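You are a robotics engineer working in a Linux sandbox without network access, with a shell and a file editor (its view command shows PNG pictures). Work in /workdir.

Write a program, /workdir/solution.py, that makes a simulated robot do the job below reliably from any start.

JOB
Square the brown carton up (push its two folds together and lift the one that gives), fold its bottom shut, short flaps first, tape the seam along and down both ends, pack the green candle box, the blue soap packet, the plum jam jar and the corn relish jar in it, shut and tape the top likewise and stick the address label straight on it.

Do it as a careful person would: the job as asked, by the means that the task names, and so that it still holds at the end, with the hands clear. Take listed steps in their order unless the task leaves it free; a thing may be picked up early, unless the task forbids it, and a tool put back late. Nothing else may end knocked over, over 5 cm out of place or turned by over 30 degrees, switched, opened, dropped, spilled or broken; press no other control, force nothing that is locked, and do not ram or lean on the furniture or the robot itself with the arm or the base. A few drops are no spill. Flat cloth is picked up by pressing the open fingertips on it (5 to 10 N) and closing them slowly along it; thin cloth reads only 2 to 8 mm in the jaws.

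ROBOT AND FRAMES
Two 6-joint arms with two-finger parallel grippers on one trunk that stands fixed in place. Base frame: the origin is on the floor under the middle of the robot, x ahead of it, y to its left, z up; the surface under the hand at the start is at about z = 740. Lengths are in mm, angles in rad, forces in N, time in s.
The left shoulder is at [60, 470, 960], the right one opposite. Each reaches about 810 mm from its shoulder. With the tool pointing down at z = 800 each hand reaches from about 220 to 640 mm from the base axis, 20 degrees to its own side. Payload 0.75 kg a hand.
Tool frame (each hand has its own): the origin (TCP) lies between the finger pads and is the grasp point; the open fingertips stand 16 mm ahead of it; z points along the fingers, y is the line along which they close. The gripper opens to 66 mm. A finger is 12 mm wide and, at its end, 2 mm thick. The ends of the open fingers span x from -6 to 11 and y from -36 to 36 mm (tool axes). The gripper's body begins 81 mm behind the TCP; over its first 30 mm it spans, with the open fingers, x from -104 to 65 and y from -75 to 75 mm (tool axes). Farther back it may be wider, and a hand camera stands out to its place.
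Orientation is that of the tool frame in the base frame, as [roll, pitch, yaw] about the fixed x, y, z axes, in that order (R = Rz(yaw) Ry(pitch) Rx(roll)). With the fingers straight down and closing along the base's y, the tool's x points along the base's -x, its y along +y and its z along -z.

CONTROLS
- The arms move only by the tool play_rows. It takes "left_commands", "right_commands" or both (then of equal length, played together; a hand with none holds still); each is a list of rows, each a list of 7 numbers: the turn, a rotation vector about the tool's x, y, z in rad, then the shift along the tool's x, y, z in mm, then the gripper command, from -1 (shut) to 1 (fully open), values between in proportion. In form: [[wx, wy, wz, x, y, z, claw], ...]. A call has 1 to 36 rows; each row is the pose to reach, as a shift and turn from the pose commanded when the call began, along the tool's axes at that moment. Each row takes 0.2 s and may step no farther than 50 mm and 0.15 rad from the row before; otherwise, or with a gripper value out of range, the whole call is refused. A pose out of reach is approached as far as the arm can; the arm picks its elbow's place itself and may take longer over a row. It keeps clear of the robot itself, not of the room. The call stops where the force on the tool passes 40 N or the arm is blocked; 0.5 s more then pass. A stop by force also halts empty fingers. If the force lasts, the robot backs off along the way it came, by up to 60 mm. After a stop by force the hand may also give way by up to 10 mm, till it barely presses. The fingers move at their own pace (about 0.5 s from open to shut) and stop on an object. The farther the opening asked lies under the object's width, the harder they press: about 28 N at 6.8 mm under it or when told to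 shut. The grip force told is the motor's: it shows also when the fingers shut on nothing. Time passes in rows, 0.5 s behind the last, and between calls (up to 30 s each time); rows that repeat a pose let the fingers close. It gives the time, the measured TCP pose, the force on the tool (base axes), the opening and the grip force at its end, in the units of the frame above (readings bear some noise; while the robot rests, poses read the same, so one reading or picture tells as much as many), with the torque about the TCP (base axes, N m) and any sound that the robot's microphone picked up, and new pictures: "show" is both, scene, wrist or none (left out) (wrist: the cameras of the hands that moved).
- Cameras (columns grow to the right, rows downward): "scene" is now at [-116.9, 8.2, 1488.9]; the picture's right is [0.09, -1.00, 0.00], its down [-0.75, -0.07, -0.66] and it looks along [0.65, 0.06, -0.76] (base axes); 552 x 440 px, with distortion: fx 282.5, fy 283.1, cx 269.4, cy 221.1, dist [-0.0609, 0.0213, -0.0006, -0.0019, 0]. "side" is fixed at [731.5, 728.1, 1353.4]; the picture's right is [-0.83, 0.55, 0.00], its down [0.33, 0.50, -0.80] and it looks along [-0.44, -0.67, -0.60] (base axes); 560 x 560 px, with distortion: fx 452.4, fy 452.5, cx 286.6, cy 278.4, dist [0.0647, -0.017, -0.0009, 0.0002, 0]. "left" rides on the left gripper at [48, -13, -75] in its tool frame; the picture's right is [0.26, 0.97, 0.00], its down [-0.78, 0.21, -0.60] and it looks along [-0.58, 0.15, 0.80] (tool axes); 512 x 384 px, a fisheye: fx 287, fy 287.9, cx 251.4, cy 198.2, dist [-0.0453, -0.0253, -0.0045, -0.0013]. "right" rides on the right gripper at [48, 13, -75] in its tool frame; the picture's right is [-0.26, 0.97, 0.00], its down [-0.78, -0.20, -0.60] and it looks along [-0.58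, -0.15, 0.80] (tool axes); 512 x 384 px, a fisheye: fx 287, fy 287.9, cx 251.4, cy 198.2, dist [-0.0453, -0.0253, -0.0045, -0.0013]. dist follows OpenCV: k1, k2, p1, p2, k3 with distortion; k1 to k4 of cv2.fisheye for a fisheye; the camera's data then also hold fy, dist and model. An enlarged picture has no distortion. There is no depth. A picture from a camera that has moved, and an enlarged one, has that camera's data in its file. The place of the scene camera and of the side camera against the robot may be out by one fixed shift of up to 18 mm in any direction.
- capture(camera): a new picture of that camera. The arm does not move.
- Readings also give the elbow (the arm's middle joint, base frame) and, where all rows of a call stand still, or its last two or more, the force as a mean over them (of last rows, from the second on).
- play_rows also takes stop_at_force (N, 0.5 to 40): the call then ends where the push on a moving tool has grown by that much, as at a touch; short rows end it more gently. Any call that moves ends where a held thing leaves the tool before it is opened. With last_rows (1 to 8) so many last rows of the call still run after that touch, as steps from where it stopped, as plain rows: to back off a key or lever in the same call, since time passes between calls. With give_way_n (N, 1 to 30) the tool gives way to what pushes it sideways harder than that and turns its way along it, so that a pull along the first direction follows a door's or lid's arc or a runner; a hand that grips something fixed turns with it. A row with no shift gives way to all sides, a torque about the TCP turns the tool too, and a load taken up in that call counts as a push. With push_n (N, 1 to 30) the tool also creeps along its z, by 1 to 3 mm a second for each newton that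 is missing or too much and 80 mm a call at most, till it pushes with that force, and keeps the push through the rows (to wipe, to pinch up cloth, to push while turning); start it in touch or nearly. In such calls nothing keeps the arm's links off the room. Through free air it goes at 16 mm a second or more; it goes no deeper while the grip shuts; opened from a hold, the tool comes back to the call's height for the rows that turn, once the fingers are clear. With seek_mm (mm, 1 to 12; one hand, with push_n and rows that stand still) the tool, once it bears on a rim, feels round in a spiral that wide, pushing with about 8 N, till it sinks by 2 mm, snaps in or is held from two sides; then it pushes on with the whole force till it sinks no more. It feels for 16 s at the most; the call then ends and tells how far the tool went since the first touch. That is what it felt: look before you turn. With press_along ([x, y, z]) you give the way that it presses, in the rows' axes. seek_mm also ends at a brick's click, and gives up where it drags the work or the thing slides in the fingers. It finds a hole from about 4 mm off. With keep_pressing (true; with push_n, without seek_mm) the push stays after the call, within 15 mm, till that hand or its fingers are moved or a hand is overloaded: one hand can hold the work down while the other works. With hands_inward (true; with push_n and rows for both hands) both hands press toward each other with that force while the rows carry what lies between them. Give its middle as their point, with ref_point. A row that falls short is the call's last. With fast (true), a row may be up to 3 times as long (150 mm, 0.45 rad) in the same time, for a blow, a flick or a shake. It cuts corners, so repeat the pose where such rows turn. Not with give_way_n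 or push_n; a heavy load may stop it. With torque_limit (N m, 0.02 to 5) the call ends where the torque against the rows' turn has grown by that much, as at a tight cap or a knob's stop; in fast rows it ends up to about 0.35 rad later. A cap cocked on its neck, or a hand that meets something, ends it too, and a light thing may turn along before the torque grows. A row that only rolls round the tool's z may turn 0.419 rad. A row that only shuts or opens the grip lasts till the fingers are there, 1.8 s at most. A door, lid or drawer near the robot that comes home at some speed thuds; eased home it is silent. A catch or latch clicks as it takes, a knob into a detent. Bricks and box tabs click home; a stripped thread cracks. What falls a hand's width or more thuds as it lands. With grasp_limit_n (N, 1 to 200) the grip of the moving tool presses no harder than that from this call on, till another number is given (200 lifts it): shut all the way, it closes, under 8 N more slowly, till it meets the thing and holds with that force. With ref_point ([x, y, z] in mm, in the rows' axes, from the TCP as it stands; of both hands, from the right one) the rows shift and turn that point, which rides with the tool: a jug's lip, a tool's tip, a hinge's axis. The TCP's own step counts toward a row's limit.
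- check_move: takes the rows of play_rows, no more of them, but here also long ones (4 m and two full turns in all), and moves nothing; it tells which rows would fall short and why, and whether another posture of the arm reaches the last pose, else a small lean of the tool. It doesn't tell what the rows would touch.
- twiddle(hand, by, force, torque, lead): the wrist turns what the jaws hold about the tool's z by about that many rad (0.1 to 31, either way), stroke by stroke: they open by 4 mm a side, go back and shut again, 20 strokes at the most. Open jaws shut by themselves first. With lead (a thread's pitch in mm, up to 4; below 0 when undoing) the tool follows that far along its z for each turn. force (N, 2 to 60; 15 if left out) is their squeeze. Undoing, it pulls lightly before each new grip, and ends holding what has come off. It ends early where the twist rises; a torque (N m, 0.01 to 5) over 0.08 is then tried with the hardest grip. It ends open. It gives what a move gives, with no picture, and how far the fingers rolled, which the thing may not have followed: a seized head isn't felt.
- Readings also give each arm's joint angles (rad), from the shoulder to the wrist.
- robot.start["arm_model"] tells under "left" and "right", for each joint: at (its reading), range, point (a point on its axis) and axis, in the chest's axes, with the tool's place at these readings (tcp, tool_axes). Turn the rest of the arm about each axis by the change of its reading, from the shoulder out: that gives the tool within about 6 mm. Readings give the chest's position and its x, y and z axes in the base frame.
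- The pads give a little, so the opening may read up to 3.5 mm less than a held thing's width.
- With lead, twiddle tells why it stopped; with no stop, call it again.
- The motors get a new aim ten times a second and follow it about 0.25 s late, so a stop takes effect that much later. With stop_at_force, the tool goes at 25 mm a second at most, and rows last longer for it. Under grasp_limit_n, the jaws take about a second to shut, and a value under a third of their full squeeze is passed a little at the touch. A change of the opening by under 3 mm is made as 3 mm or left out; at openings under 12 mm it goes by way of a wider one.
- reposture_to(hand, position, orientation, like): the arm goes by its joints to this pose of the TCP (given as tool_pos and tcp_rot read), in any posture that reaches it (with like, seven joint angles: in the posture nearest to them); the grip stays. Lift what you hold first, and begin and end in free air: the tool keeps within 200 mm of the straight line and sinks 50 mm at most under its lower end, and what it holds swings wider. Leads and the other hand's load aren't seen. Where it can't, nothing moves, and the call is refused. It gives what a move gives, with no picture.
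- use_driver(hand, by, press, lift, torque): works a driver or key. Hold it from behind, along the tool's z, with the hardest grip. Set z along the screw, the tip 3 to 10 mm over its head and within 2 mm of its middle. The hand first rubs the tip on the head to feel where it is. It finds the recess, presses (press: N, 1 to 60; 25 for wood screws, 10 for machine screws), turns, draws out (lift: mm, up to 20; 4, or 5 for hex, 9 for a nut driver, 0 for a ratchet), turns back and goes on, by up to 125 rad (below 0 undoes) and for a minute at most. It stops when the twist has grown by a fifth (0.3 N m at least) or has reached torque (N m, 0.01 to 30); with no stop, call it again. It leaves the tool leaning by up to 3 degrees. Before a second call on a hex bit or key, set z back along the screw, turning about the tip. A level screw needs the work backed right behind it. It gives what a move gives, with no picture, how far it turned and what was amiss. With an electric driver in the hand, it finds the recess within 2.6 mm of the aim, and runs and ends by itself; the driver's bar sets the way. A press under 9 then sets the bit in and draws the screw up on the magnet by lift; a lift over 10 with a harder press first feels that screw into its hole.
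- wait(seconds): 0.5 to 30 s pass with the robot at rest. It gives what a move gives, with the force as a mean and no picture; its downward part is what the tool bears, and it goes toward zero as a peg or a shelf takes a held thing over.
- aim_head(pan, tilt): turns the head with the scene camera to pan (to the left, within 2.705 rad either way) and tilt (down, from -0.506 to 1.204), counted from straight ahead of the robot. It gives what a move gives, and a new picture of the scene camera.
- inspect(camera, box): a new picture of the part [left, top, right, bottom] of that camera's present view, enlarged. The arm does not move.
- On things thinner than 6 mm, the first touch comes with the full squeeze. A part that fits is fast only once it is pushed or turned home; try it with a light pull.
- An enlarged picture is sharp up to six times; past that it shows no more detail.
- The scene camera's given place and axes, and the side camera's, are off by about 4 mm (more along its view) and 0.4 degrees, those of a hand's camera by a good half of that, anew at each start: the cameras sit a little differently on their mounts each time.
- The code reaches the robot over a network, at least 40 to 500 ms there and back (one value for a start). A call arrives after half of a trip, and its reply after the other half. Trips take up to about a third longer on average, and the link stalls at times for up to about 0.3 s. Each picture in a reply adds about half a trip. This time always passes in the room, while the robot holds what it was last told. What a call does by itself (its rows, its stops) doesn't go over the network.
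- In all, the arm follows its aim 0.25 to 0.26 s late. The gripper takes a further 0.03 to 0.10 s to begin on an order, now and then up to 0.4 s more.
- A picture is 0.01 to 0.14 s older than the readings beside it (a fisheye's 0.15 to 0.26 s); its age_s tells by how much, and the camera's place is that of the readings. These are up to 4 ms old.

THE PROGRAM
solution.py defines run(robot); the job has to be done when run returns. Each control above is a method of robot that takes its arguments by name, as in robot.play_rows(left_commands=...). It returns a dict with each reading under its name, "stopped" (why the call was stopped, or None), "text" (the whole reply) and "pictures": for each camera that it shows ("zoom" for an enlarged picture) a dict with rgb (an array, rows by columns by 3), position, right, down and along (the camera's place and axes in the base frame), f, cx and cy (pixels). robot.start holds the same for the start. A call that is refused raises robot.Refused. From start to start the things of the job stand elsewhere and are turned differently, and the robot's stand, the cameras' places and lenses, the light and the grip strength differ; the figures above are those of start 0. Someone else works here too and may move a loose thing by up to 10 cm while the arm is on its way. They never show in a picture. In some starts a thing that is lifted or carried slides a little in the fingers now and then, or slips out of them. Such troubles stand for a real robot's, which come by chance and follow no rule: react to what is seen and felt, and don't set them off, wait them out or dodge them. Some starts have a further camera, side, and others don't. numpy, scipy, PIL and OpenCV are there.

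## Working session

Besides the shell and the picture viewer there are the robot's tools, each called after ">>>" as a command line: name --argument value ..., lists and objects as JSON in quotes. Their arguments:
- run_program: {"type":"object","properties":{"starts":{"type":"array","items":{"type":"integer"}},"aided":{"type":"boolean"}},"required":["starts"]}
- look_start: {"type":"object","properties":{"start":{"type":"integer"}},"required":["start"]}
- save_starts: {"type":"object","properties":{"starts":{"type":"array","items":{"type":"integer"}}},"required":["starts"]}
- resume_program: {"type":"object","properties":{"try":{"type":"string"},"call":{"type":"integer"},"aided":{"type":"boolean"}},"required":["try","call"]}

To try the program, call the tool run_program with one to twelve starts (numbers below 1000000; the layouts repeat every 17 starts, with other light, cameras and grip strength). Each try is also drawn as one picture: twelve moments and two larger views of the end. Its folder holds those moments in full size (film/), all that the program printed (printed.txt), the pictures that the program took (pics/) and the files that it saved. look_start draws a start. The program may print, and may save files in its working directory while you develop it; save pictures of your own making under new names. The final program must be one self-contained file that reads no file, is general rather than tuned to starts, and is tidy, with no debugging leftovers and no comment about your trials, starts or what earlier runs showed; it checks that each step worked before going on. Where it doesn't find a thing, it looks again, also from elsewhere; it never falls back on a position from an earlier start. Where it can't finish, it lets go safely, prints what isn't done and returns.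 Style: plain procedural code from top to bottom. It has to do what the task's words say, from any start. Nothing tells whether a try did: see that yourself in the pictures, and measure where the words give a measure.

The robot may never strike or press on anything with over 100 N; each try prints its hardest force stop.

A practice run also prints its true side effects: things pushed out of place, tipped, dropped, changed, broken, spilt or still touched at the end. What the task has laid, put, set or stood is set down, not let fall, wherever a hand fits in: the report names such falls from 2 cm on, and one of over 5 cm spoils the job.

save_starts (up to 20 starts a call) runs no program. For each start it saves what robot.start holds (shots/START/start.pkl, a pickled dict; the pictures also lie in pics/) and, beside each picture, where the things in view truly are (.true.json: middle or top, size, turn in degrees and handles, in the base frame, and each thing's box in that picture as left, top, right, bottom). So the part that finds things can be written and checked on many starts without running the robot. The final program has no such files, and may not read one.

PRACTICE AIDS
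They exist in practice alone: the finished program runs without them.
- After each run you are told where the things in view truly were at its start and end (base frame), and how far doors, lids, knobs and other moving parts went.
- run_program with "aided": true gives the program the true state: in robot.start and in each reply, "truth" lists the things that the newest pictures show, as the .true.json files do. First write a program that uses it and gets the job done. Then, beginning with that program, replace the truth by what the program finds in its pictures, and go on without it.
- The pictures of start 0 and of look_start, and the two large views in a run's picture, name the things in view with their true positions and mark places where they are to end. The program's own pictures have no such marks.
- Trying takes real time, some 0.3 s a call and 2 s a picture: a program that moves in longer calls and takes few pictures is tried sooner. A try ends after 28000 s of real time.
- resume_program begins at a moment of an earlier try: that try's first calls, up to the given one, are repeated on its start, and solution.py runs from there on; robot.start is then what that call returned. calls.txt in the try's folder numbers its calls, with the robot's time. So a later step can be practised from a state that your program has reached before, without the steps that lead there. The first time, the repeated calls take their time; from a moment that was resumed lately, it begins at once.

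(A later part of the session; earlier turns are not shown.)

```bash
cd /workdir && cat work2.py
```

```text
# ------------------------------------------------------------------- taping
# Gun axes: x runs from the handle to the nose, y toward the roll, z up while it lies.

ROLLER = np.array([141, -50.5, 0])
GRIP = np.array([-55, -17, -4.0])
HELD = (turn(Y, 14) @ np.diag([1.0, -1, -1])).T  # the gun's axes in those of the tool
RAISINGS = [(swing, draw, cant) for cant in (0, 8, 11) for swing in (35, 15) for draw in (0.7, 0.3)]
GUN_BALLS = np.array([(141, -50, -14, 14), (141, -50, 14, 14), (110, -35, 0, 30), (32, 8, 0, 58),
                      (-35, -15, -5, 26), (-90, -17, 0, 16), (-140, -17, 0, 16)], float)
GUN_HULL = np.array([centre + radius * heading(yaw) + z * Z for yaw in range(0, 360, 15)
                     for centre, radius, zs in ((ROLLER, 12, (-28, 26)), ([32, 8, 0], 54, (-24, 24))) for z in zs]
                    + [(-35, -35, -29), (-35, 10, -29)])


def gun_axes(yaw, dip, roll):
    return turn(Z, yaw) @ turn(Y, dip) @ turn(X, roll)


def gun_key(roller, G):
    """The key that brings the held gun's roller to a point and its axes to G."""
    offset, held = WORLD['hold']
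    R = G @ held.T
    return roller - R @ offset, R, 0


def taping_key(a, b, c, dip, twist=0):
    """The gun gives in the jaws like a spring, which twist winds up."""
    u, n = box_axes()
    position, R, opening = gun_key(at(a, b, c), gun_axes(yaw_of(-u), dip, 90))
    return position, turn(-n, twist) @ R, opening


def raising_keys(swing, draw, cant):
    """The gun is too heavy to lift lying flat, so it is turned upright with its nose on the table."""
    centre, yaw = WORLD['things']['red tape gun']
    lying = gun_axes(yaw, 0, 0)
    keys = []
    for dip, roll, share, height in ((0, 0, 0, 0), (10, 0, 0, 0), (25, 10, 0, 0), (42, 28, 0.15, 0),
                                     (60, 42, 0.4, 0), (74, 60, 0.7, 35), (80, 90, 1, 90)):
        G = gun_axes(yaw - share * swing, dip, max(roll, cant * (1 + dip / 20) * (dip < 30)))
        nose = centre + lying @ (ROLLER + draw * (1 - cosd(dip)) * (GRIP - ROLLER))
        nose[2] = TABLE + height - ((GUN_HULL - ROLLER) @ G.T)[:, 2].min()
        keys.append(gun_key(nose, G))
    return keys + [shifted(keys[-1], 30 * Z), gun_key(nose + 110 * Z, gun_axes(yaw - 45, 82, 90))]


def grip(name, options, width, skip=('arm',)):
    """Shut the left jaws on a thing by the best of the lists of keys, whose second key is the grip."""
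    for _ in range(4):
        keys = approach({'left': options}, lambda: look_from_hand(name), (*skip, name))['left']
        try:
            move('left', keys[1], step=15)
            if lag('left', -Z) < 8:
                jaws('left', 0)
            if aim('left')[2] == 0 and abs(gap('left') - width) < 7:
                WORLD['held'] = name, keys
                return keys
        except Trouble as trouble:
            print(trouble)
        move('left', shifted(aim('left'), 0, OPEN), shifted(aim('left'), 0, OPEN), keys[0])
        park('left')
        look_at_goods()
    raise Trouble(f'the {name} cannot be gripped')


def take_gun():
    WORLD['hold'] = HELD @ (ROLLER - GRIP), HELD

    def options():
        taping = [taping_key(0, 150, 60, 85), taping_key(-160, 0, 0, 92), taping_key(150, 0, -35, 0)]
        return [[shifted(up[0], 60 * Z, 54), shifted(up[0], 0, 54), *up, *taping]
                for up in (raising_keys(*way) for way in RAISINGS)]

    keys = grip('red tape gun', options, 22, ('carton', 'arm'))
    ARM['left']['load'] = np.c_[(GUN_BALLS[:, :3] - GRIP) @ HELD.T, GUN_BALLS[:, 3]]
    del WORLD['blocks']['red tape gun']
    WORLD.setdefault('gun home', WORLD['things']['red tape gun'])
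    move('left', *keys[3:9], step=15, bend=4.5)
    move('left', *keys[9:11], step=25, bend=4.5)
    note('gun up')


def look_at_held_gun():
    """See how the gun hangs in the hand: it slips a little as it is turned."""
    (position, R), (offset, held) = pose('left'), WORLD['hold']
    parts = [*LOOKS['red tape gun'][0][:2], slab((32, -50, -24), (125, -40, 24))]

    def model(x):
        return [position + (x[:3] + (part - GRIP) @ (spin(x[3:]) @ HELD).T) @ R.T for part in parts]

    picture = zoom(position + R @ (offset - held @ ROLLER), 210)
    last = np.r_[offset - held @ (ROLLER - GRIP), np.degrees(rotvec(held @ HELD.T))]
    x, _, match = fit(picture, evidence(picture, LOOKS['red tape gun'][2](picture)), model, last / 2,
                      [5, 4, 6, 3, 8, 3], (40, 30, 20, 12, 8, 5, 4, 4))
    held = spin(x[3:]) @ HELD
    saw_held(x, match, held)
    if gap('left') < 12:
        raise Trouble('the tape gun is not in the hand')
    if match > 0.36:
        WORLD['hold'] = x[:3] + held @ (ROLLER - GRIP), held


def roll(*places, step=8):
    keys = [taping_key(*place) for place in places]
    check('left', keys)
    LINK['heard'] = ''
    move('left', *keys, step=step, bend=4.5)
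    log('   roller', where(pose('left')[0] + pose('left')[1] @ WORLD['hold'][0]).round(), 'lag', [round(lag('left', d)) for d in (*box_axes(), Z)], 'F', [round(push('left', d)) for d in (*box_axes(), Z)], round(gap('left'),1), LINK['heard'][-40:])
    return LINK['heard']


def aim_gun(*place):
    """Bring the roller to a place in free air, and put right how the gun is seen to hang there."""
    for _ in range(3):
        move('left', taping_key(*place), step=15, bend=4.5)
        settle('left')
        before = WORLD['hold']
        look_at_held_gun()
        if np.linalg.norm(WORLD['hold'][0] - before[0]) < 4 and angle_between(WORLD['hold'][1], before[1]) < 3:
            return


def press_roller(place, force):
    """Step the roller down until it bears with that force; return how far it went."""
    least = lag('left', -Z)
    for way in range(4, 72, 4):
        roll(np.subtract(place, [0, 0, way, 0]))
        least = min(least, lag('left', -Z))
        if lag('left', -Z) - least > force * give('left', Z) or (DRY and way > 36):
            return way
    raise Trouble('the roller felt nothing')


def tab_end():
    """The top's tape ends above where the bottom's comes up."""
    return -55 if WORLD['box']['state'] == 'standing' else -39


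def tape_near_end():
    """Start the tape low on the near wall; the right hand keeps the carton from sliding.

    Tape that sticks is heard to rip off the roll; where it is not, the roller presses harder.
    """
    roll((40, 170, 50, 85), (-120, 120, 50, 90), (-165, 20, 25, 90), step=25)
    bear('right', 21)
    for twist in (17, 21, 24):
        aim_gun(-165, 0, -20, 87)
        roll((-158, 0, tab_end(), 87), (-140, 0, tab_end(), 87))
        if 'rip' in roll((-127, 0, tab_end(), 87, twist), (-127, 0, -27, 87, twist), step=4) or DRY:
            break
    roll((-127, 0, -5, 87, twist), (-128, 0, 7, 87), (-116, 0, 24, 86), step=4)


def tape_along():
    """The first stretch of tape holds the flaps, so the right hand can make way."""
    def place(a, c):
        return a, 0, c, np.interp(a, [-112, -80, 119], [84, 82, 78])

    look_at_carton()
    aim_gun(*place(-112, 26))
    top = first = 26 - press_roller(place(-112, 26), 9)
    for a in np.linspace(-76, 119, 6):
        while 'rip' not in roll(place(a, top)) and top > first - 10 and not DRY:
            top, back = top - 5, max(-112, a - 80)
            roll(place(a, 22), place(back, 22), place(back, top))
        if a == -76:
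            ease('right')
            move('right', shifted(aim('right'), 35 * Z), shifted(aim('right'), 60 * Z - 150 * box_axes()[1]), step=20)


def tape_far_end():
    """Dab the tape over the far edge, roll it down and tip the blade against it."""
    def stop_keys(R):
        return [tips_at(at(a, 0, c), R, OPEN) for a, c in ((-165, 20), (-140, -22), (-122, -22))]

    look_at_carton()
    keys = approach({'right': lambda: [stop_keys(slanting(0, lean, flip)) for lean in (50, 40, 30) for flip in (-1, 1)]},
                    look_at_carton)['right']
    move('right', *keys[1:], step=10)
    roll((119, 0, 30, 70), (155, 0, 25, 35), step=12)
    u = WORLD['box']['u']
    for force in (7.5, 9, 10.5):
        aim_gun(152, 0, 4, 0)
        free = lag('left', -u)
        for c in (-2, -9, -16, -23):
            roll((142, 0, c, 0), (118, 0, c, 0), step=5)
            pressed = lag('left', -u) - free
            deep = 118 - np.clip(1.3 * (force * give('left', u) - pressed), 0, 14) * (pressed > 5)
            roll((deep, 0, c, 0), step=4)
            if c < -5 and pressed > 5:
                break
        if 'rip' in roll((deep, 0, tab_end() - 2, 0), step=4) or force > 10 or DRY:
            break
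        roll((150, 0, tab_end(), 0))
    roll((deep + 16, 0, tab_end() + 4, 30), (deep + 16, 0, tab_end() + 4, 62, -8), step=5)
    roll((170, 0, tab_end(), 60), (165, 30, 50, 70), step=15)
    withdraw('right', 60)


def lowering_keys():
    """With its nose on the table, the gun swings back in the jaws to how it was taken."""
    offset, held = WORLD['hold']
    WORLD['hold'] = offset + (HELD - held) @ (ROLLER - GRIP), HELD
    options = [[aim('left'), *raising_keys(*way)[::-1]] for way in RAISINGS]
    return options[choose('left', options, ('carton', 'arm', 'leaflet'), held=True)[0]]


def put_gun_back():
    """A gun that lay at the end of the arm's reach is laid down a little nearer."""
    centre, yaw = WORLD['gun home']
    out = (centre - shoulder('left')) * [1, 1, 0]
    centre = centre - unit(out) * np.clip(np.linalg.norm(out) - 550, 5, 22)
    WORLD['things']['red tape gun'] = centre, yaw
    move('left', lowering_keys()[1], step=25, bend=4.5)
    settle('left')
    look_at_held_gun()
    keys = lowering_keys()
    move('left', *keys[1:3], step=25, bend=4.5)
    move('left', *keys[3:], step=12, bend=4.5)
    let_go(54)
    nudge('left', 80 * Z)
    set_thing('red tape gun', [*centre[:2], yaw])


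def tape_lies(picture, places):
    """Tape is redder than the card to either side of it; places are (a, c)."""
    def redness(across):
        points = np.array([[at(a, b, c) for b in across] for a, c in places])
        return np.median(sample(picture['red'] - picture['yellow'] / 3, project(picture, points)), 1)

    excess = redness(range(-14, 15, 4)) - redness([-60, -50, -40, 40, 50, 60])
    log('   tape', (100 * excess).round())
    return excess.min() > 0.03


def seam_taped():
    """The head looks at the seam and the near end, the left hand at the far end."""
    u, n = box_axes()
    tab = np.array([(LONG / 2 + CARD, c) for c in (-10, -21, -32)])
    views = viewing_postures('left', at(LONG / 2, 0, -20), -u - 0.7 * n - 0.8 * Z, 0.15, 220)
    travel('left', min(views, key=lambda q: np.abs(q - ARM['left']['q']).sum()), OPEN)
    far_end = glance('left')
    park(*HANDS)
    return (tape_lies(look_at_carton(), [*tab * [-1, 1], *[(a, 1) for a in np.linspace(-108, 108, 16)]])
            & tape_lies(far_end, tab))


def tape_seam():
    take_gun()
    tape_near_end()
    tape_along()
    tape_far_end()
    WORLD['taped'] = WORLD['box']['state']
    put_gun_back()
```

```bash
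cd /workdir && cat core.py
```

```text
"""Make up a carton, pack it, tape it shut and label it.

Lengths are in mm and angles in degrees; only joint angles are in rad.
A key is what a hand is to reach: (position, axes, opening of the jaws).
"""
import cv2
import numpy as np
from scipy.spatial.transform import Rotation

HANDS = ('left', 'right')
SIDE = {'left': 1.0, 'right': -1.0}
X, Y, Z = np.eye(3)
TABLE = 740.0
OPEN = 66.0
LIMITS = np.array([[-3.0, 3.0], [-1.78, 1.19], [0.07, 3.07],
                   [-3.0, 3.0], [-1.80, 2.16], [-3.0, 3.0]])
ELBOW = np.array([59.55, 0.0, 300.0])
UPPER_ARM, FOREARM, HAND = np.linalg.norm(ELBOW), 300.0, 199.7
CRANK = np.arctan2(ELBOW[0], ELBOW[2])
STIFFNESS = np.array([150, 265, 265, 60, 90, 22])  # N m per rad

LINK = {}   # the robot and its last reply
ARM = {}    # for each hand: its aim, its command and what it carries
WORLD = {}  # what has been seen


class Trouble(Exception):
    """A step did not work."""


# ---------------------------------------------------------------- geometry

def sind(a):
    return np.sin(np.radians(a))


def cosd(a):
    return np.cos(np.radians(a))


def unit(v):
    return np.asarray(v, float) / np.linalg.norm(v)


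def turn(axis, degrees):
    return Rotation.from_rotvec(unit(axis) * np.radians(degrees)).as_matrix()


def about_z(rad):
    c, s = np.cos(rad), np.sin(rad)
    return np.array([[c, -s, 0], [s, c, 0], [0, 0, 1.0]])


def about_y(rad):
    c, s = np.cos(rad), np.sin(rad)
    return np.array([[c, 0, s], [0, 1.0, 0], [-s, 0, c]])


def rotvec(R):
    return Rotation.from_matrix(R).as_rotvec()


def angle_between(A, B):
    return np.degrees(np.arccos(np.clip((np.trace(A.T @ B) - 1) / 2, -1, 1)))


def heading(yaw):
    return np.array([cosd(yaw), sind(yaw), 0.0])


def yaw_of(v):
    return np.degrees(np.arctan2(v[1], v[0]))


def axes(z, y):
    """Tool axes with the fingers along z, closing as nearly as can be along y."""
    z = unit(z)
    y = unit(y - z * (y @ z))
    return np.column_stack([np.cross(y, z), y, z])


def leaning(toward, lean, flip=1):
    """Fingers down, tips leaning one way and side by side; flip=1 turns the camera that way."""
    return axes(toward * sind(lean) - Z * cosd(lean), flip * np.cross(toward, Z))


def tips_at(point, R, opening, finger=0):
    """The key that puts one fingertip (finger=1 or -1, along y) or their middle at a point."""
    return point - R @ [2, finger * (opening / 2 + 1), 16], R, opening


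def shifted(key, shift, opening=None):
    return key[0] + shift, key[1], key[2] if opening is None else opening


def blend(a, b, t):
    R = a[1] @ Rotation.from_rotvec(rotvec(a[1].T @ b[1]) * t).as_matrix()
    return a[0] + (b[0] - a[0]) * t, R, b[2]


def divide(paths, step, bend):
    """Cut paths that are played together into steps of at most that length and angle."""
    out = {h: [] for h in paths}
    for i in range(1, len(next(iter(paths.values())))):
        size = max(max(np.linalg.norm(p[i][0] - p[i - 1][0]) / step,
                       angle_between(p[i][1], p[i - 1][1]) / bend) for p in paths.values())
        n = max(1, int(np.ceil(size - 1e-6)))
        for h, p in paths.items():
            out[h] += [blend(p[i - 1], p[i], (j + 1) / n) for j in range(n)]
    return out


# -------------------------------------------------------------- kinematics

def shoulder(hand):
    return np.array([60.0, 470.0 * SIDE[hand], 960.0])


def forward(hand, q):
    s = -SIDE[hand]
    waist = about_z(s * q[0])
    fore = waist @ about_y(q[1] + q[2])
    R = fore @ about_z(s * q[3]) @ about_y(q[4]) @ about_z(s * q[5])
    return shoulder(hand) + waist @ about_y(q[1]) @ ELBOW + FOREARM * fore[:, 2] + HAND * R[:, 2], R


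def joint_margin(q):
    return min((q - LIMITS[:, 0]).min(), (LIMITS[:, 1] - q).min())


def postures(hand, position, R):
    """The joint angles, within their ranges, that give this pose."""
    s = -SIDE[hand]
    w = position - HAND * R[:, 2] - shoulder(hand)
    d = np.linalg.norm(w)
    if not 60 < d < UPPER_ARM + FOREARM - 1:
        return []
    waist = np.arctan2(w[1], w[0])
    pitch = np.arctan2(np.hypot(w[0], w[1]), w[2])
    upper = pitch - CRANK - np.arccos((UPPER_ARM**2 + d * d - FOREARM**2) / (2 * UPPER_ARM * d))
    fore = pitch + np.arccos((FOREARM**2 + d * d - UPPER_ARM**2) / (2 * FOREARM * d))
    M = (about_z(waist) @ about_y(fore)).T @ R
    found = [np.array([s * waist, upper, fore - upper, s * np.arctan2(k * M[1, 2], k * M[0, 2]),
                       k * np.arccos(np.clip(M[2, 2], -1, 1)),
                       s * np.arctan2(k * M[2, 1], -k * M[2, 0])]) for k in (1, -1)]
    return [q for q in found if joint_margin(q) > 0]


def inverse(hand, position, R, near):
    return min(postures(hand, position, R), key=lambda q: np.abs(q - near).sum(), default=None)


def levers(hand, q):
    """How many metres the TCP moves for a radian of each joint."""
    return np.array([forward(hand, q + d)[0] for d in np.eye(6) / 1000]) - forward(hand, q)[0]


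def softness(q):
    """How far each joint trails its command through friction, and how far it sags."""
    reach = UPPER_ARM * np.sin(q[1] + CRANK) + FOREARM * np.sin(q[1] + q[2])
    return (np.array([4, 11 + 0.021 * reach, 9.5, 4, 6, 4]) / 1000,
            np.array([0, 0.07 * (reach - 235), 0, 0, 3, 0]) / 1000)


# ---------------------------------------------------------------- readings

def joints(hand):
    return np.delete(np.array(LINK['reply'][hand + '_joint angles'], float), 2) + ARM[hand]['offset']


def reading(hand):
    reply = LINK['reply']
    return (np.array(reply[hand + '_tool_pos'], float),
            Rotation.from_euler('xyz', reply[hand + '_tcp_rot']).as_matrix())


def pose(hand):
    """Where the hand truly is: its reading, put right for the joints' offsets."""
    (position, R), true = reading(hand), forward(hand, joints(hand))
    read = forward(hand, joints(hand) - ARM[hand]['offset'])
    return position + true[0] - read[0], true[1] @ read[1].T @ R


def gap(hand):
    return LINK['reply'][hand + '_finger_gap']


def aim(hand):
    return ARM[hand]['aim']


def lag(hand, direction):
    """How far the hand stays behind its aim: a measure of how hard it presses."""
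    return (aim(hand)[0] - pose(hand)[0]) @ direction


def push(hand, direction):
    return -np.array(LINK['reply'][hand + '_contact_force']) @ direction


def give(hand, direction):
    """How many mm the hand gives way to a newton."""
    return 1000 * np.sum((levers(hand, ARM[hand]['q']) @ direction)**2 / STIFFNESS)


def read_posture(hand):
    q = inverse(hand, *pose(hand), joints(hand))
    return joints(hand) if q is None else q


# ------------------------------------------------------------------ motion

def adopt(hand):
    """Take the measured pose for the commanded one, as the robot does after a stop."""
    arm, q = ARM[hand], read_posture(hand)
    friction, sag = softness(q)
    arm.update(command=reading(hand), aim=(*pose(hand), arm['aim'][2]), q=q, target=q + arm['bias'],
               slack=np.clip((sag - arm['bias']) / friction, -1, 1))


def connect(robot):
    LINK.update(robot=robot, reply=robot.start)
    for hand in HANDS:
        ARM[hand] = {'aim': (None, None, OPEN), 'bias': np.zeros(6), 'offset': np.zeros(6),
                     'friction': np.array([1, 1, 0.8, 1, 0.9, 1]), 'load': None, 'force': np.zeros(3)}
        adopt(hand)


def commands_for(hand, keys):
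    """Commands that lead the soft joints through the keys, and the arm's state after them."""
    arm = dict(ARM[hand])
    out = [(*arm['command'], arm['aim'][2])]
    for position, R, opening in keys:
        q = inverse(hand, position, R, arm['q'])
        if q is None or np.abs(q - arm['q']).max() > 0.7:
            raise Trouble(f'the {hand} hand cannot reach {position.round()}')
        target = q + arm['bias']
        slack = np.clip(arm['slack'] + (target - arm['target']) / 0.001, -1, 1)
        arm.update(q=q, target=target, slack=slack, aim=(position, R, opening))
        friction, sag = softness(q)
        strain = levers(hand, q) @ arm['force'] / STIFFNESS if arm['force'].any() else 0
        lead = arm['friction'] * friction * slack - sag + strain
        out.append((*forward(hand, target - arm['offset'] + lead), opening))
    return out, arm


def play(keys, step=25.0, bend=6.0, **options):
    """Move through {hand: [key, ...]}, by at most step mm and bend degrees a row."""
    count = max(len(k) for k in keys.values())
    wanted = divide({h: [aim(h), *k, *[k[-1]] * (count - len(k))] for h, k in keys.items()},
                    step, bend)
    planned = {h: commands_for(h, k) for h, k in wanted.items()}
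    path = divide({h: p[0] for h, p in planned.items()}, 49.0, 8.45)
    total = len(next(iter(path.values())))
    size = int(np.ceil(total / np.ceil(total / 36)))
    ARM.update({h: p[1] for h, p in planned.items()})
    for first in range(0, total, size):
        rows = {}
        for h in path:
            p0, R0 = ARM[h]['command']
            part = path[h][first:first + size]
            rows[h + '_commands'] = [[*map(float, (*rotvec(R0.T @ R), *R0.T @ (p - p0))),
                                      float(np.clip(w / 33 - 1, -1, 1))] for p, R, w in part]
            ARM[h]['command'] = part[-1][:2]
        reply = LINK['reply'] = LINK['robot'].play_rows(**rows, **options)
        LINK['heard'] = LINK.get('heard', '') + ''.join(
            line for line in reply['text'].split('\n') if 'heard' in line)
        short = [h for h in path if h + ' hand out of reach' in reply['text']]
        for h in path if reply['stopped'] else short:
            adopt(h)
        if short:
            raise Trouble(f'the {short[0]} hand fell short')
        if reply['stopped']:
            if 'held thing' not in reply['stopped'] or any(ARM[h]['load'] is not None for h in path):
                raise Trouble(reply['stopped'])
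            row = first + int(reply['stopped'].split('row ')[1].split()[0].strip(':')) - 1
            return play({h: k[row * len(k) // total:] for h, k in wanted.items()},
                        step, bend, **options)


def move(hand, *keys, **options):
    play({hand: keys}, **options)


def nudge(hand, shift, opening=None, **options):
    move(hand, shifted(aim(hand), shift, opening), **options)


def withdraw(hand, distance, **options):
    nudge(hand, -distance * aim(hand)[1][:, 2], **options)


def jaws(hand, opening, **options):
    move(hand, *[shifted(aim(hand), 0, opening)] * 3, **options)


def settle(*hands):
    """Correct the joints until the hands stand where they are aimed.

    What a joint is off after it has turned back is half put down to its friction.
    """
    before = {h: ARM[h]['slack'] for h in hands}
    for _ in range(3):
        off = [h for h in hands if np.linalg.norm(pose(h)[0] - aim(h)[0]) > 1.6
               or angle_between(pose(h)[1], aim(h)[1]) > 1.2]
        if not off:
            return
        for hand in off:
            arm, error = ARM[hand], ARM[hand]['q'] - read_posture(hand)
            error[np.abs(error) < 0.0015] = 0
            share, before[hand] = np.where(arm['slack'] * before[hand] < 0, 0.5, 0.05), arm['slack']
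            bias = np.clip(arm['bias'] + (1 - share) * error, -0.04, 0.04)
            arm.update(friction=np.clip(arm['friction'] + share * error * arm['slack'] / softness(arm['q'])[0], 0.4, 1.5),
                       bias=bias, target=arm['q'] + bias, slack=np.where(error, np.sign(error), arm['slack']))
        play({h: [aim(h)] for h in off})


def rest(hand):
    """Aim at where the hand is, so that the joints' friction holds it there."""
    command = ARM[hand]['command']
    adopt(hand)
    ARM[hand].update(command=command, slack=np.zeros(6))
    move(hand, aim(hand))


def feel(directions, reach, step=3.0):
    """Step along {hand: direction} until each hand meets something; say whether they did."""
    def effort(hand):
        return np.array([lag(hand, directions[hand]) / 3.5, push(hand, directions[hand]) / 7])

    least = {h: effort(h) for h in directions}
    for _ in range(int(reach / step)):
        play({h: [shifted(aim(h), step * directions[h])] for h in least})
        least = {h: np.minimum(e, effort(h)) for h, e in least.items()}
        for hand in [h for h, e in least.items() if (effort(h) - e).sum() > 1.5]:
            del least[hand]
            rest(hand)
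        if not least:
            break
    return not least


def bear(hand, force, direction=-Z):
    """Press with that many newtons, also through the moves that follow, until ease is called."""
    for _ in range(6):
        lack = force - push(hand, direction)
        if abs(lack) < 2.5:
            return
        ARM[hand]['force'] = np.clip(ARM[hand]['force'] @ direction + 0.8 * lack, -20, force + 12) * direction
        move(hand, aim(hand))


def ease(*hands):
    for hand in hands:
        ARM[hand]['force'] = np.zeros(3)


# ---------------------------------------------------------------- planning

def block(centre, size, R=np.eye(3)):
    return np.asarray(centre, float), np.asarray(size, float) / 2, R


def distance_to_block(points, thing):
    centre, half, R = thing
    d = np.abs((points - centre) @ R) - half
    return np.linalg.norm(np.maximum(d, 0), axis=-1) + np.minimum(d.max(-1), 0)


ROOM = {'table': block([500, 0, TABLE - 100], [2000, 3000, 200]),
        'stand': block([-5, 0, 790], [400, 1400, 116])}


def hand_balls(opening):
    """Balls (x, y, z, radius) that stand for the hand, in tool axes."""
    finger = ((-3, 2, 13, 3), (8, 2, 13, 3), (-5, 4, 0, 6), (9, 4, 0, 6), (-10, 7, -20, 8),
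              (11, 7, -20, 8), (-17, 13, -42, 10), (13, 13, -42, 10), (0, 12, -62, 16))
    balls = [(x, s * (opening / 2 + y), z, r) for s in (1, -1) for x, y, z, r in finger]
    balls += [(x, s * y, -87, 14) for s in (1, -1) for x in (-10, 10) for y in (12, 37, 62)]
    balls += [(49, 0, -75, 16), (-45, 0, -110, 15), (-76, 0, -103, 25), (-100, 0, -103, 25),
              (0, 0, -122, 33), (0, 0, -160, 33), (0, 0, -200, 33)]
    return np.array(balls, float)


def arm_balls(hand, Q, opening):
    """Centres and radii of the balls that stand for the arm and its load in the postures Q."""
    Q, s = np.atleast_2d(Q), -SIDE[hand]
    upper = Rotation.from_euler('ZY', np.c_[s * Q[:, 0], Q[:, 1]])
    fore = Rotation.from_euler('ZY', np.c_[s * Q[:, 0], Q[:, 1] + Q[:, 2]])
    R = (fore * Rotation.from_euler('ZYZ', np.c_[s * Q[:, 3], Q[:, 4], s * Q[:, 5]])).as_matrix()
    elbow = (shoulder(hand) + upper.apply(ELBOW))[:, None]
    wrist = elbow + fore.apply(FOREARM * Z)[:, None]
    balls = hand_balls(opening)
    if ARM[hand]['load'] is not None:
        balls = np.vstack([balls, ARM[hand]['load']])
    t = np.arange(1, 7)[None, :, None] / 6
    centres = [wrist + np.einsum('nij,mj->nmi', R, balls[:, :3] + HAND * Z),
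               wrist + (elbow - wrist) * t, elbow + (shoulder(hand) - elbow) * t[:, :3]]
    return np.concatenate(centres, 1), np.r_[balls[:, 3], 40, 40, 28, 28, 30, 40, 35, 35, 35]


def clearances(hand, Q, opening, skip=()):
    """For each thing, how far the arm keeps from it in each of the postures Q."""
    centres, radii = arm_balls(hand, Q, opening)
    out = {}
    for name, thing in {**ROOM, **WORLD['blocks']}.items():
        if name not in skip:
            out[name] = (distance_to_block(centres, thing) - radii).min(1)
    if 'arm' not in skip:
        other = HANDS[hand == 'left']
        theirs, their_radii = arm_balls(other, ARM[other]['q'], aim(other)[2])
        d = np.linalg.norm(centres[:, :, None] - theirs, axis=3) - radii[:, None] - their_radii
        out['arm'] = d.min((1, 2)) - 10
    return out


def clearance(hand, Q, opening, skip=()):
    return np.min(list(clearances(hand, Q, opening, skip).values()), 0)


def trace(hand, keys, q):
    """The postures along the keys from q on, or None where the arm cannot follow."""
    out = [q]
    for position, R, _ in divide({hand: keys}, 30, 7)[hand]:
        q = inverse(hand, position, R, out[-1])
        if q is None or np.abs(q - out[-1]).max() > 0.6:
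            return None
        out.append(q)
    return np.array(out)


def rate(hand, options, skip=('carton', 'arm'), held=False):
    """Of some lists of keys, the one with most to spare: its marks, number and first posture.

    With held, the arm has to begin in the kind of posture that it has now.
    """
    found = [(-1000, None, None)]
    for i, keys in enumerate(options):
        for q in postures(hand, *keys[0][:2]):
            change = np.abs(q - ARM[hand]['q'])
            Q = None if held and change[3:].max() > 1.5 else trace(hand, keys, q)
            if Q is None:
                continue
            room = clearances(hand, Q, max(k[2] for k in keys), skip)
            room['table'] = 2.5 * room['table'] + 15
            room = np.min(list(room.values()))
            spare = min(0.2, *map(joint_margin, Q))
            bent = min(0.35, np.abs(Q[:, 4]).min(), 1.5 * (Q[:, 2].min() - CRANK))
            found.append((50 * spare + 30 * bent + min(room, 15) - 0.25 * change.sum() - 0.1 * i, i, q))
    return max(found, key=lambda f: f[0])


def choose(hand, options, skip=('carton', 'arm'), held=False):
    _, number, q = rate(hand, options, skip, held)
    if q is None:
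        raise Trouble(f'the {hand} hand cannot reach {options[0][0][0].round()}')
    return number, q


def room_along(hand, keys, thing):
    """How far the arm keeps from a thing along the keys."""
    Q = trace(hand, keys, choose(hand, [keys])[1])
    return clearances(hand, Q, max(k[2] for k in keys))[thing].min()


def joint_line(a, b):
    """Postures from a to b; while the wrist is nearly straight, it is the only joint to move."""
    nodes = [a, b]
    if a[4] * b[4] < 0 or abs(a[4]) < 0.1:
        q = a if abs(a[4]) < 0.25 else a + (b - a) * a[4] / (a[4] - b[4])
        nodes[1:1] = [np.r_[q[:4], np.clip(end[4], -0.25, 0.25), q[5]] for end in (a, b)]
    line = np.vstack([np.linspace(p, q, int(np.abs(q - p).max() / 0.07) + 2)[1:] for p, q in zip(nodes, nodes[1:])])
    return line[np.abs(line[:, 4]) > 0.001]


def free_way(hand, goal, opening):
    """Postures that lead round the things to the goal posture."""
    start, rng, best = ARM[hand]['q'], np.random.default_rng(0), None
    room_start, room_goal = clearance(hand, [start, goal], opening) - 2
    for i in range(500):
        spread = min(0.5, 0.1 + i / 300) * np.array([0.7, 0.6, 0.7, 1, 1, 1])
        vias = [np.clip(start + (goal - start) * t + rng.normal([0, -0.15, 0, 0, 0, 0], spread),
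                        LIMITS[:, 0] + 0.1, LIMITS[:, 1] - 0.1)
                for t in ([], [0.5], [0.1, 0.9])[min(i, 1 + i % 2)]]
        nodes = [start, *vias, goal]
        path = np.vstack([joint_line(a, b) for a, b in zip(nodes, nodes[1:])])
        need = np.minimum(25, np.minimum(room_start + 60 * np.abs(path - start).max(1),
                                         room_goal + 60 * np.abs(path - goal).max(1)))
        lack = max(0, (need - clearance(hand, path, opening)).max())
        twist = np.abs(np.diff(path[:, 3]))[np.abs(path[1:, 4]) < 0.2].sum()
        cost = len(path) + 20 * lack + 8 * twist
        if best is None or cost < best[0]:
            best = cost, lack, path
        if best[1] == 0 and (i == 0 or i > 40):
            break
    if best[1] > 15:
        raise Trouble(f'no free way for the {hand} hand')
    return best[2]


def travel(hand, goal, opening, step=48):
    """Go round the things to the goal posture."""
    ARM[hand]['bias'] = np.zeros(6)
    for _ in range(5):
        path = free_way(hand, goal, max(opening, aim(hand)[2]))
        try:
            move(hand, *[(*forward(hand, q), opening) for q in path], step=step, bend=8)
        except Trouble as trouble:
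            if 'fell short' not in str(trouble):
                raise
        if np.abs(joints(hand) - goal).max() < 0.3:
            return
        ARM[hand]['q'] = read_posture(hand)
    raise Trouble(f'the {hand} arm does not take the posture')


def approach(options, look, skip=('carton', 'arm')):
    """Bring each hand to the start of its best list of keys, look again, and return the lists.

    options gives each hand a function that makes the lists from what was last seen.
    """
    for _ in range(4):
        picked = {}
        for hand, make in options.items():
            lists = make()
            picked[hand], q = choose(hand, lists, skip)
            travel(hand, q, lists[picked[hand]][0][2])
        look()
        keys = {hand: make()[picked[hand]] for hand, make in options.items()}
        if all(np.linalg.norm(k[0][0] - aim(h)[0]) < 18 for h, k in keys.items()):
            play({h: k[:1] for h, k in keys.items()})
            settle(*keys)
            return keys
    raise Trouble('the work does not stay put')


def park(*hands):
    """Stand clear of the work and of the head camera's view."""
    for hand in hands:
        out = heading(15 * SIDE[hand])
        position = shoulder(hand) + 260 * out + 130 * Z
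        q = max(postures(hand, position, leaning(out, 0, -1)), key=joint_margin)
        travel(hand, q, aim(hand)[2])
```

```bash
cd /workdir; cat work5.py; cat dev.py; cat mk.py; cat tmp/lg.sh; ls; ls runs 2>/dev/null | tail -30
```

```text
# ------------------------------------------------------------ the whole job

def set_down():
    """Put what the left hand holds back where it was taken."""
    name, keys = WORLD['held']
    try:
        if gap('left') > 12:
            if name in GOODS:
                nudge('left', max(0, keys[1][0][2] + 200 - aim('left')[0][2]) * Z)
                travel('left', choose('left', [keys[:2]])[1], 0)
                move('left', shifted(keys[1], Z, 0), step=12)
            else:
                a, b, c = where(pose('left')[0] + pose('left')[1] @ WORLD['hold'][0])
                nudge('left', 25 * np.sign(a) * WORLD['box']['u'] + 10 * Z)
                nudge('left', max(0, 50 - c) * Z)
                put_gun_back()
    finally:
        ARM['left']['load'] = WORLD['held'] = None
        set_thing(name, [*WORLD['things'][name][0][:2], WORLD['things'][name][1]])


def back_off(hand):
    if aim(hand)[2] == 0 and gap(hand) > 1:
        jaws(hand, min(OPEN, gap(hand) + 25))
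    withdraw(hand, 30, step=10)
    nudge(hand, 50 * Z, step=15)


def stand_back():
    """After a mishap, stop pressing, let go and take the hands clear, as far as that can be done."""
    ease(*HANDS)
    for act, *arguments in ((back_off, 'right'), *[(set_down,)] * bool(WORLD['held']), (back_off, 'left'),
                            (park, 'right'), (park, 'left')):
        try:
            act(*arguments)
        except Trouble as trouble:
            print(trouble)


def look_again():
    """Find the carton, in any of the states that a mishap may have left it in, and the loose things."""
    yaws = range(-45, 46, 15)
    set_box(**likeliest(zoom(WORLD['blocks']['carton'][0], 400), [{}, *WORLD['doubts']], yaws))
    look_at_carton(yaws, reach=200)
    look_at_goods()


def attempt(step, *arguments):
    """Each step can be begun again from what the cameras show."""
    WORLD['doubts'] = []
    for mishaps in range(4):
        try:
            if mishaps and 'station' in WORLD:
                look_again()
            return step(*arguments)
        except (Trouble, LINK['robot'].Refused) as trouble:
            print(f'{step.__name__}: {trouble}'); log_trouble(trouble)
            stand_back()
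    raise Trouble('given up')


def seal():
    """Shut the long flaps and tape them, unless that is done; then look at the tape."""
    if WORLD['taped'] != WORLD['box']['state']:
        if WORLD['box']['folds'][0] < 0:
            shut_top()
        else:
            fold_long_flaps()
        tape_seam()
    if not seam_taped():
        WORLD['taped'] = None
        raise Trouble('the tape does not cover the seam and both ends')
    look_at_goods()


def turn_top_up():
    if WORLD['box']['state'] == 'standing':
        clear_goods()
        turn_over()


JOB = {'finding the things': [(survey,), (calibrate,)],
       'squaring the carton up': [(open_carton,)],
       'shutting and taping the bottom': [(fold_bottom_short_flaps,), (turn_for_taping,), (seal,)],
       'turning the carton over': [(turn_top_up,), (turn_for_taping,), (spread_flaps,)],
       **{f'packing the {name}': [(pack, name)] for name in PLACES},
       'shutting and taping the top': [(seal,)],
       'sticking the label on': [(stick_label,)]}


def run(robot):
    connect(robot)
    WORLD.update(blocks={}, things={}, held=None, taped=None)
    for done, steps in enumerate(JOB.values()):
        try:
            for step in steps:
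                attempt(*step)
        except Trouble:
            print('Not done:', ', '.join(list(JOB)[done:]))
            return
    print('The carton is packed, taped and labelled.')


# ================= development harness (never in the final program) =================
import pickle, base64, traceback
np.set_printoptions(precision=1, suppress=True, linewidth=200)
DRY = globals().get('DRY', False)
def wrap(degrees, period=360):
    return (degrees + period / 2) % period - period / 2


def log(*a):
    if DRY:
        if 'option' in str(a[0]): print(*a)
    else:
        with open('log.txt', 'a') as f: print(f"[{LINK.get('calls',0)} {LINK['reply']['time']}]", *a, file=f)
def save_state():
    if DRY: return
    with open('state.pkl', 'ab') as f: pickle.dump((LINK['calls'], pickle.dumps((ARM, {**WORLD, 'casts': CASTS}, ERRORS))), f)
class Counting:
    def __init__(s, robot): s._r = robot
    def __getattr__(s, n):
        f = getattr(s._r, n)
        if n in ('start', 'Refused'): return f
        def call(**kw):
            r = f(**kw); LINK['calls'] += 1
            if r.get('pictures'): LINK['last_truth'] = r.get('truth', [])
            x = [l[:170] for l in r['text'].split('\n') if l.startswith(('stopped', 'heard')) or 'leant' in l or 'out of reach' in l]
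            if x: log('!!', x)
            if n == 'play_rows' and not DRY:
                with open('forces.pkl', 'ab') as g: pickle.dump((LINK['calls'], {h: (ARM[h]['command'], r[h + '_joint angles'], r[h + '_tool_pos'], r[h + '_tcp_rot'], r[h + '_contact_force'], r[h + '_wrist_torque']) for h in HANDS}), g)
            if r.get('pictures') and not DRY:
                with open('truth.pkl', 'ab') as g: pickle.dump((LINK['calls'], LINK.get('stage'), r.get('truth', []), {h: (joints(h), gap(h), reading(h)) for h in HANDS}, {**WORLD.get('box', {}), 'errors': dict(ERRORS), 'hold': WORLD.get('hold'), 'things': dict(WORLD.get('things', {}))}), g)
            return r
        return call
def note(tag):
    if DRY: return
    log(tag, *[f"{h[0]}: e={pose(h)[0]-aim(h)[0]} F={np.array(LINK['reply'][h+'_contact_force']).round()} gap={gap(h):.0f}" for h in HANDS])
_choose = choose
def choose(hand, options, skip=('carton', 'arm'), held=False):
    i, q = _choose(hand, options, skip, held); keys = options[i]; Q = trace(hand, keys, q)
    c = clearances(hand, Q, max(k[2] for k in keys), skip); c = {n: round(v.min()) for n, v in c.items() if v.min() < (5 if DRY else 15) and (n != 'table' or (LINK['stage'] == 'turn_over' and v.min() < -3)) and (n!='stand' or v.min()<-12)}
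    m = min(map(joint_margin, Q)); b = np.abs(Q[:, 4]).min()
    e = Q[:,2].min()-CRANK
    if DRY and not globals().get('VERBOSE'):
        w = {**{n.split()[-2 if ' ' in n else 0]: v for n, v in c.items() if v < 0}, **({'m': round(m, 2)} if m < 0.08 else {}), **({'q4': round(b, 2)} if b < 0.12 else {}), **({'el': round(e, 2)} if e < 0.25 else {})}
        LINK.setdefault('warn', {})[LINK['stage'] + ':' + hand[0] + (str(len(WORLD['blocks'])) + '+' * (ARM[hand]['load'] is not None) if 'pack' in LINK['stage'] else '')] = ','.join(f'{k}={v}' for k, v in w.items())
    else: log(f"   {LINK.get('stage')} {hand} option {i}/{len(options)} margin {m:.2f} q4 {b:.2f} elbow {e:.2f}", c)
    return i, q
def true_carton():
    T = {t['name']: t for t in LINK.get('last_truth', [])}
    if 'brown carton' not in T: return None
    t = T['brown carton']; state = WORLD['box']['state']
    s = ' '.join(''.join(w[0] for w in n.split()[2:]) + f"={v['now']:.0f}" for n, v in sorted(T.items()) if n.startswith('brown carton') and 'flap' in n and abs(v['now']) > 1.5 and (state != 'upright' or 'top' in n or abs(v['now'] - 90) > 3))
    ws = [abs(k - T['brown carton ' + w + ' wall']['now']) for w, k in (('left', 0), ('right', 0), ('back', 180)) if 'brown carton ' + w + ' wall' in T]
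    wall = ws[0] if ws else WORLD['box']['wall']; u = -heading(t['yaw']); c = np.array(t['centre'])
    if state == 'upright': u, wall = -u, 180 - wall
    m = c - 85 * cosd(wall) * u if t['tilt'] < 45 else c - 86.7 * (u * cosd(wall) + np.cross(Z, u) * sind(wall))
    return m, u, wall, (f"tilt={t['tilt']} z={t['foot_top_z'][0]:.0f} " if t['tilt'] not in (0, 90) or round(t['foot_top_z'][0]) not in (740, 741, 742, 825, 826) else '') + s
def saw_carton(x, match):
    t = true_carton()
    log(f"look {x[:2].round()} yaw {x[3]:.0f} wall {x[4]:.0f} m {match:.2f}", *(['err', np.r_[x[:2] - t[0][:2], wrap(x[3] - yaw_of(t[1])), x[4] - t[2]].round(), t[3]] if t else []))
def saw_thing(name, x, match):
    t = {t['name']: t for t in LINK.get('last_truth', [])}.get(name)
    log(f"   saw {name.split()[-2:][0]} {x.round()} m {match:.2f}", *(['err', np.r_[x[:2] - t['centre'][:2], 0 if 'jar' in name else wrap(x[2] - t['yaw'], 180)].round()] if t else []))
def saw_held(x, match, held):
    t = {t['name']: t for t in LINK.get('last_truth', [])}.get('red tape gun'); p, R = pose('left'); P = lambda v: p + R @ (x[:3] + held @ (v - GRIP)); M = np.array([*box_axes(), Z])
    if t: ec, eh = M @ (P(np.zeros(3)) - t['centre']), M @ (P(np.array([-93.3, -17.2, 0])) - t['handles'][0])
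    log(f'   held {x.round()} m {match:.2f} roller', where(P(ROLLER)).round(), *(['err c', ec.round(), 'h', eh.round()] if t else []))
def side_zoom(P, half):
    pic = WORLD.get('side')
    if pic is None: return zoom(P, half)
    c = project(pic, P); w = half * pic['f'] / np.linalg.norm(P - pic['position'])
    try: LINK['robot'].inspect(camera='side', box=[int(max(0, c[0] - w)), int(max(0, c[1] - w)), int(min(559, c[0] + w)), int(min(559, c[1] + w))])
    except LINK['robot'].Refused: LINK['calls'] += 0
def peek(side=False):
    if DRY: return
    (side_zoom if side else zoom)(WORLD['blocks']['carton'][0], 290); t = true_carton()
    if t: log(f'   true {t[0][:2].round()} yaw {yaw_of(t[1]):.0f} wall {t[2]:.0f}', t[3])
def run(robot):
    LINK['calls'] = globals().get('CALLS', 0); connect(Counting(robot)); WORLD.update(blocks={}, things={}, held=None, taped=None, doubts=[])
    if not DRY and 'side' in robot.start.get('pictures', {}): WORLD['side'] = {k: v for k, v in develop(robot.start, 'side').items() if k in ('position', 'f', 'middle', 'axes')}
    if 'SAVED' in globals():
        a, w, e = pickle.loads(base64.b64decode(SAVED)); ARM.update(a); WORLD.update(w); ERRORS.update(e); CASTS.update(w.get('casts', {}))
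    for stage in STAGES:
        LINK['stage'] = stage
        if not DRY: log('=====', stage); save_state()
        try: eval(stage) if '(' in stage else attempt(*eval(stage.rstrip('2') + ','))
        except Trouble as e:
            print('TROUBLE in', stage, e, [f.name+':'+str(f.lineno) for f in traceback.extract_tb(e.__traceback__)[2:]]); log('TROUBLE', e); return finish()
    if not DRY: log('===== end'); save_state(); print('done', LINK['reply']['time']); finish()
def log_trouble(e):
    t = ' '.join(f.name + ':' + str(f.lineno) for f in traceback.extract_tb(e.__traceback__)[1:]); log('TROUBLE', e, t)
    if DRY: print(t)
def _staged(name):
    f = globals()[name]
    def g(*a):
        LINK['stage'] = name
        if not DRY: log('=====', name + '()' + ' ' * (WORLD['box']['state'] == 'upright' and name not in ('shut_top', 'turn_over')) + '#' * (WORLD['box']['state'] == 'upright' and name not in ('shut_top', 'turn_over'))); save_state()
        return f(*a)
    globals()[name] = g
for _n in 'free_carton square_up stand_up fold_long_flaps shut_top take_gun tape_near_end tape_along tape_far_end put_gun_back turn_over'.split(): _staged(_n)
def finish():
    if not DRY and 'carton' in WORLD['blocks']: log('END'); peek(); peek(True)
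def check(hand, keys):
    Q = trace(hand, [aim(hand), *keys], ARM[hand]['q'])
    if Q is None: return
    c = clearances(hand, Q, 22, ('carton',)); c = {n: round(v.min()) for n, v in c.items() if v.min() < 10 and (n != 'stand' or v.min() < -12)}
    m = min(map(joint_margin, Q)); b = np.abs(Q[:, 4]).min()
    if min([0,*[v + 12 * (n in ('stand', 'arm')) - 10 * (n == 'leaflet') for n, v in c.items()]]) < -6 or m < 0.1 or b < 0.15 or Q[:,2].min()-CRANK < 0.35: log(f"   {LINK.get('stage')} option: check {where(keys[-1][0]+keys[-1][1]@WORLD['hold'][0]).round()} margin {m:.2f} q4 {b:.2f} elbow {Q[:,2].min()-CRANK:.2f}", c)
def see_roller(P=None):
    if not DRY: (zoom if P is not None and where(P)[0] < 0 else side_zoom)(pose('left')[0] + pose('left')[1] @ WORLD['hold'][0] if P is None else P, 130)
DRY_WIDTH = {'take_gun': 22}
def see_goods():
    if DRY: return
    for t in LINK['robot'].capture(camera='left').get('truth', []):
        if t['name'] in GOODS and t['name'] not in WORLD['blocks']: log('   in', t['name'], where(np.array(t['centre'])).round(), round(wrap(t['yaw'] - yaw_of(WORLD['box']['u']), 180)), t['tilt'])
def see_label(tag):
    if DRY: return
    note(tag); (side_zoom if tag in ('end', 'up 40', 'up 10') else zoom)(pose('right')[0] if tag != 'end' else at(0, 0, 0), 130); t = {t['name']: t for t in LINK['last_truth']}.get('address label')
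    if t: log('   label', where(np.array(t['centre'])).round(), round(t['yaw'] - yaw_of(WORLD['box']['u'])), t['tilt'], t['foot_top_z'])
"""mk.py FIRST LAST [TRY_FOLDER] : solution.py for the stages FIRST..LAST (resumed at FIRST from that try)"""
import sys,pickle,base64,glob,re,os
ALL=[l.strip() for l in open('stages.txt') if l.strip()]
def source(extra=''):
    return ''.join(open(f).read() for f in ['core.py','model.py','sight.py','look1.py']+sorted(glob.glob('work?.py'))+['dev.py'])+(open('exp.py').read() if os.path.exists('exp.py') else '')+extra
if __name__=='__main__':
    a,b=sys.argv[1:3]; i=ALL.index(a); stages=ALL[i:ALL.index(b)+1] if b in ALL else b.split(';')
    extra=f'\nSTAGES={stages!r}\n'
    if len(sys.argv)>3:
        d=glob.glob(f'runs/{int(sys.argv[3]):03d}_start'+(sys.argv[4] if len(sys.argv)>4 else '*'))[0]; marks=[l for l in open(d+'/log.txt') if '=====' in l]
        line=[l for l in marks if l.split('===== ')[1].strip()==a] or [marks[-1]]
        call=int(line[0][1:].split()[0]); f=open(d+'/state.pkl','rb')
        while True:
            s=pickle.load(f)
            if s[0]==call: break
        extra+=f'CALLS={call}\nSAVED={base64.b64encode(s[1])!r}\n'; print('resume',os.path.basename(d),'call',call,line[0].strip())
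    open('solution.py','w').write(source(extra))
#!/bin/bash
# lg.sh RUN START [FROM_STAGE] [WIDTH]
f=$(ls -d /workdir/runs/$(printf %03d $1)_start$2*|head -1)/log.txt
sed -n "/===== ${3:-survey}/,\$p" $f | grep -v option | sed 's/np.float64//g; s/array//g; s/  */ /g; s/\[ /[/g; s/ [a-z][a-z]f=-\?0\b//g; s/z=\[740.0, 74[34].0\]//' | cut -c1-${4:-170}
core.py
dev.py
dry.py
dry_more.py
final.py
final_solution.py
lib2.py
look1.py
mk.py
model.py
old
pics
runs
shots
sight.py
solution.py
stages.txt
start0
tmp
vis.py
work1.py
work2.py
work3.py
work4.py
work5.py
082_start1
082_start2
082_start3
083_start0
083_start1
084_start1
085_start1
086_start1
087_start1
088_start1
089_start17
089_start19
089_start21
089_start22
089_start23
089_start25
090_start17
090_start19
090_start20
090_start25
090_start26
090_start27
090_start28
090_start33
091_start19
091_start25
091_start26
091_start27
091_start28
091_start33
```

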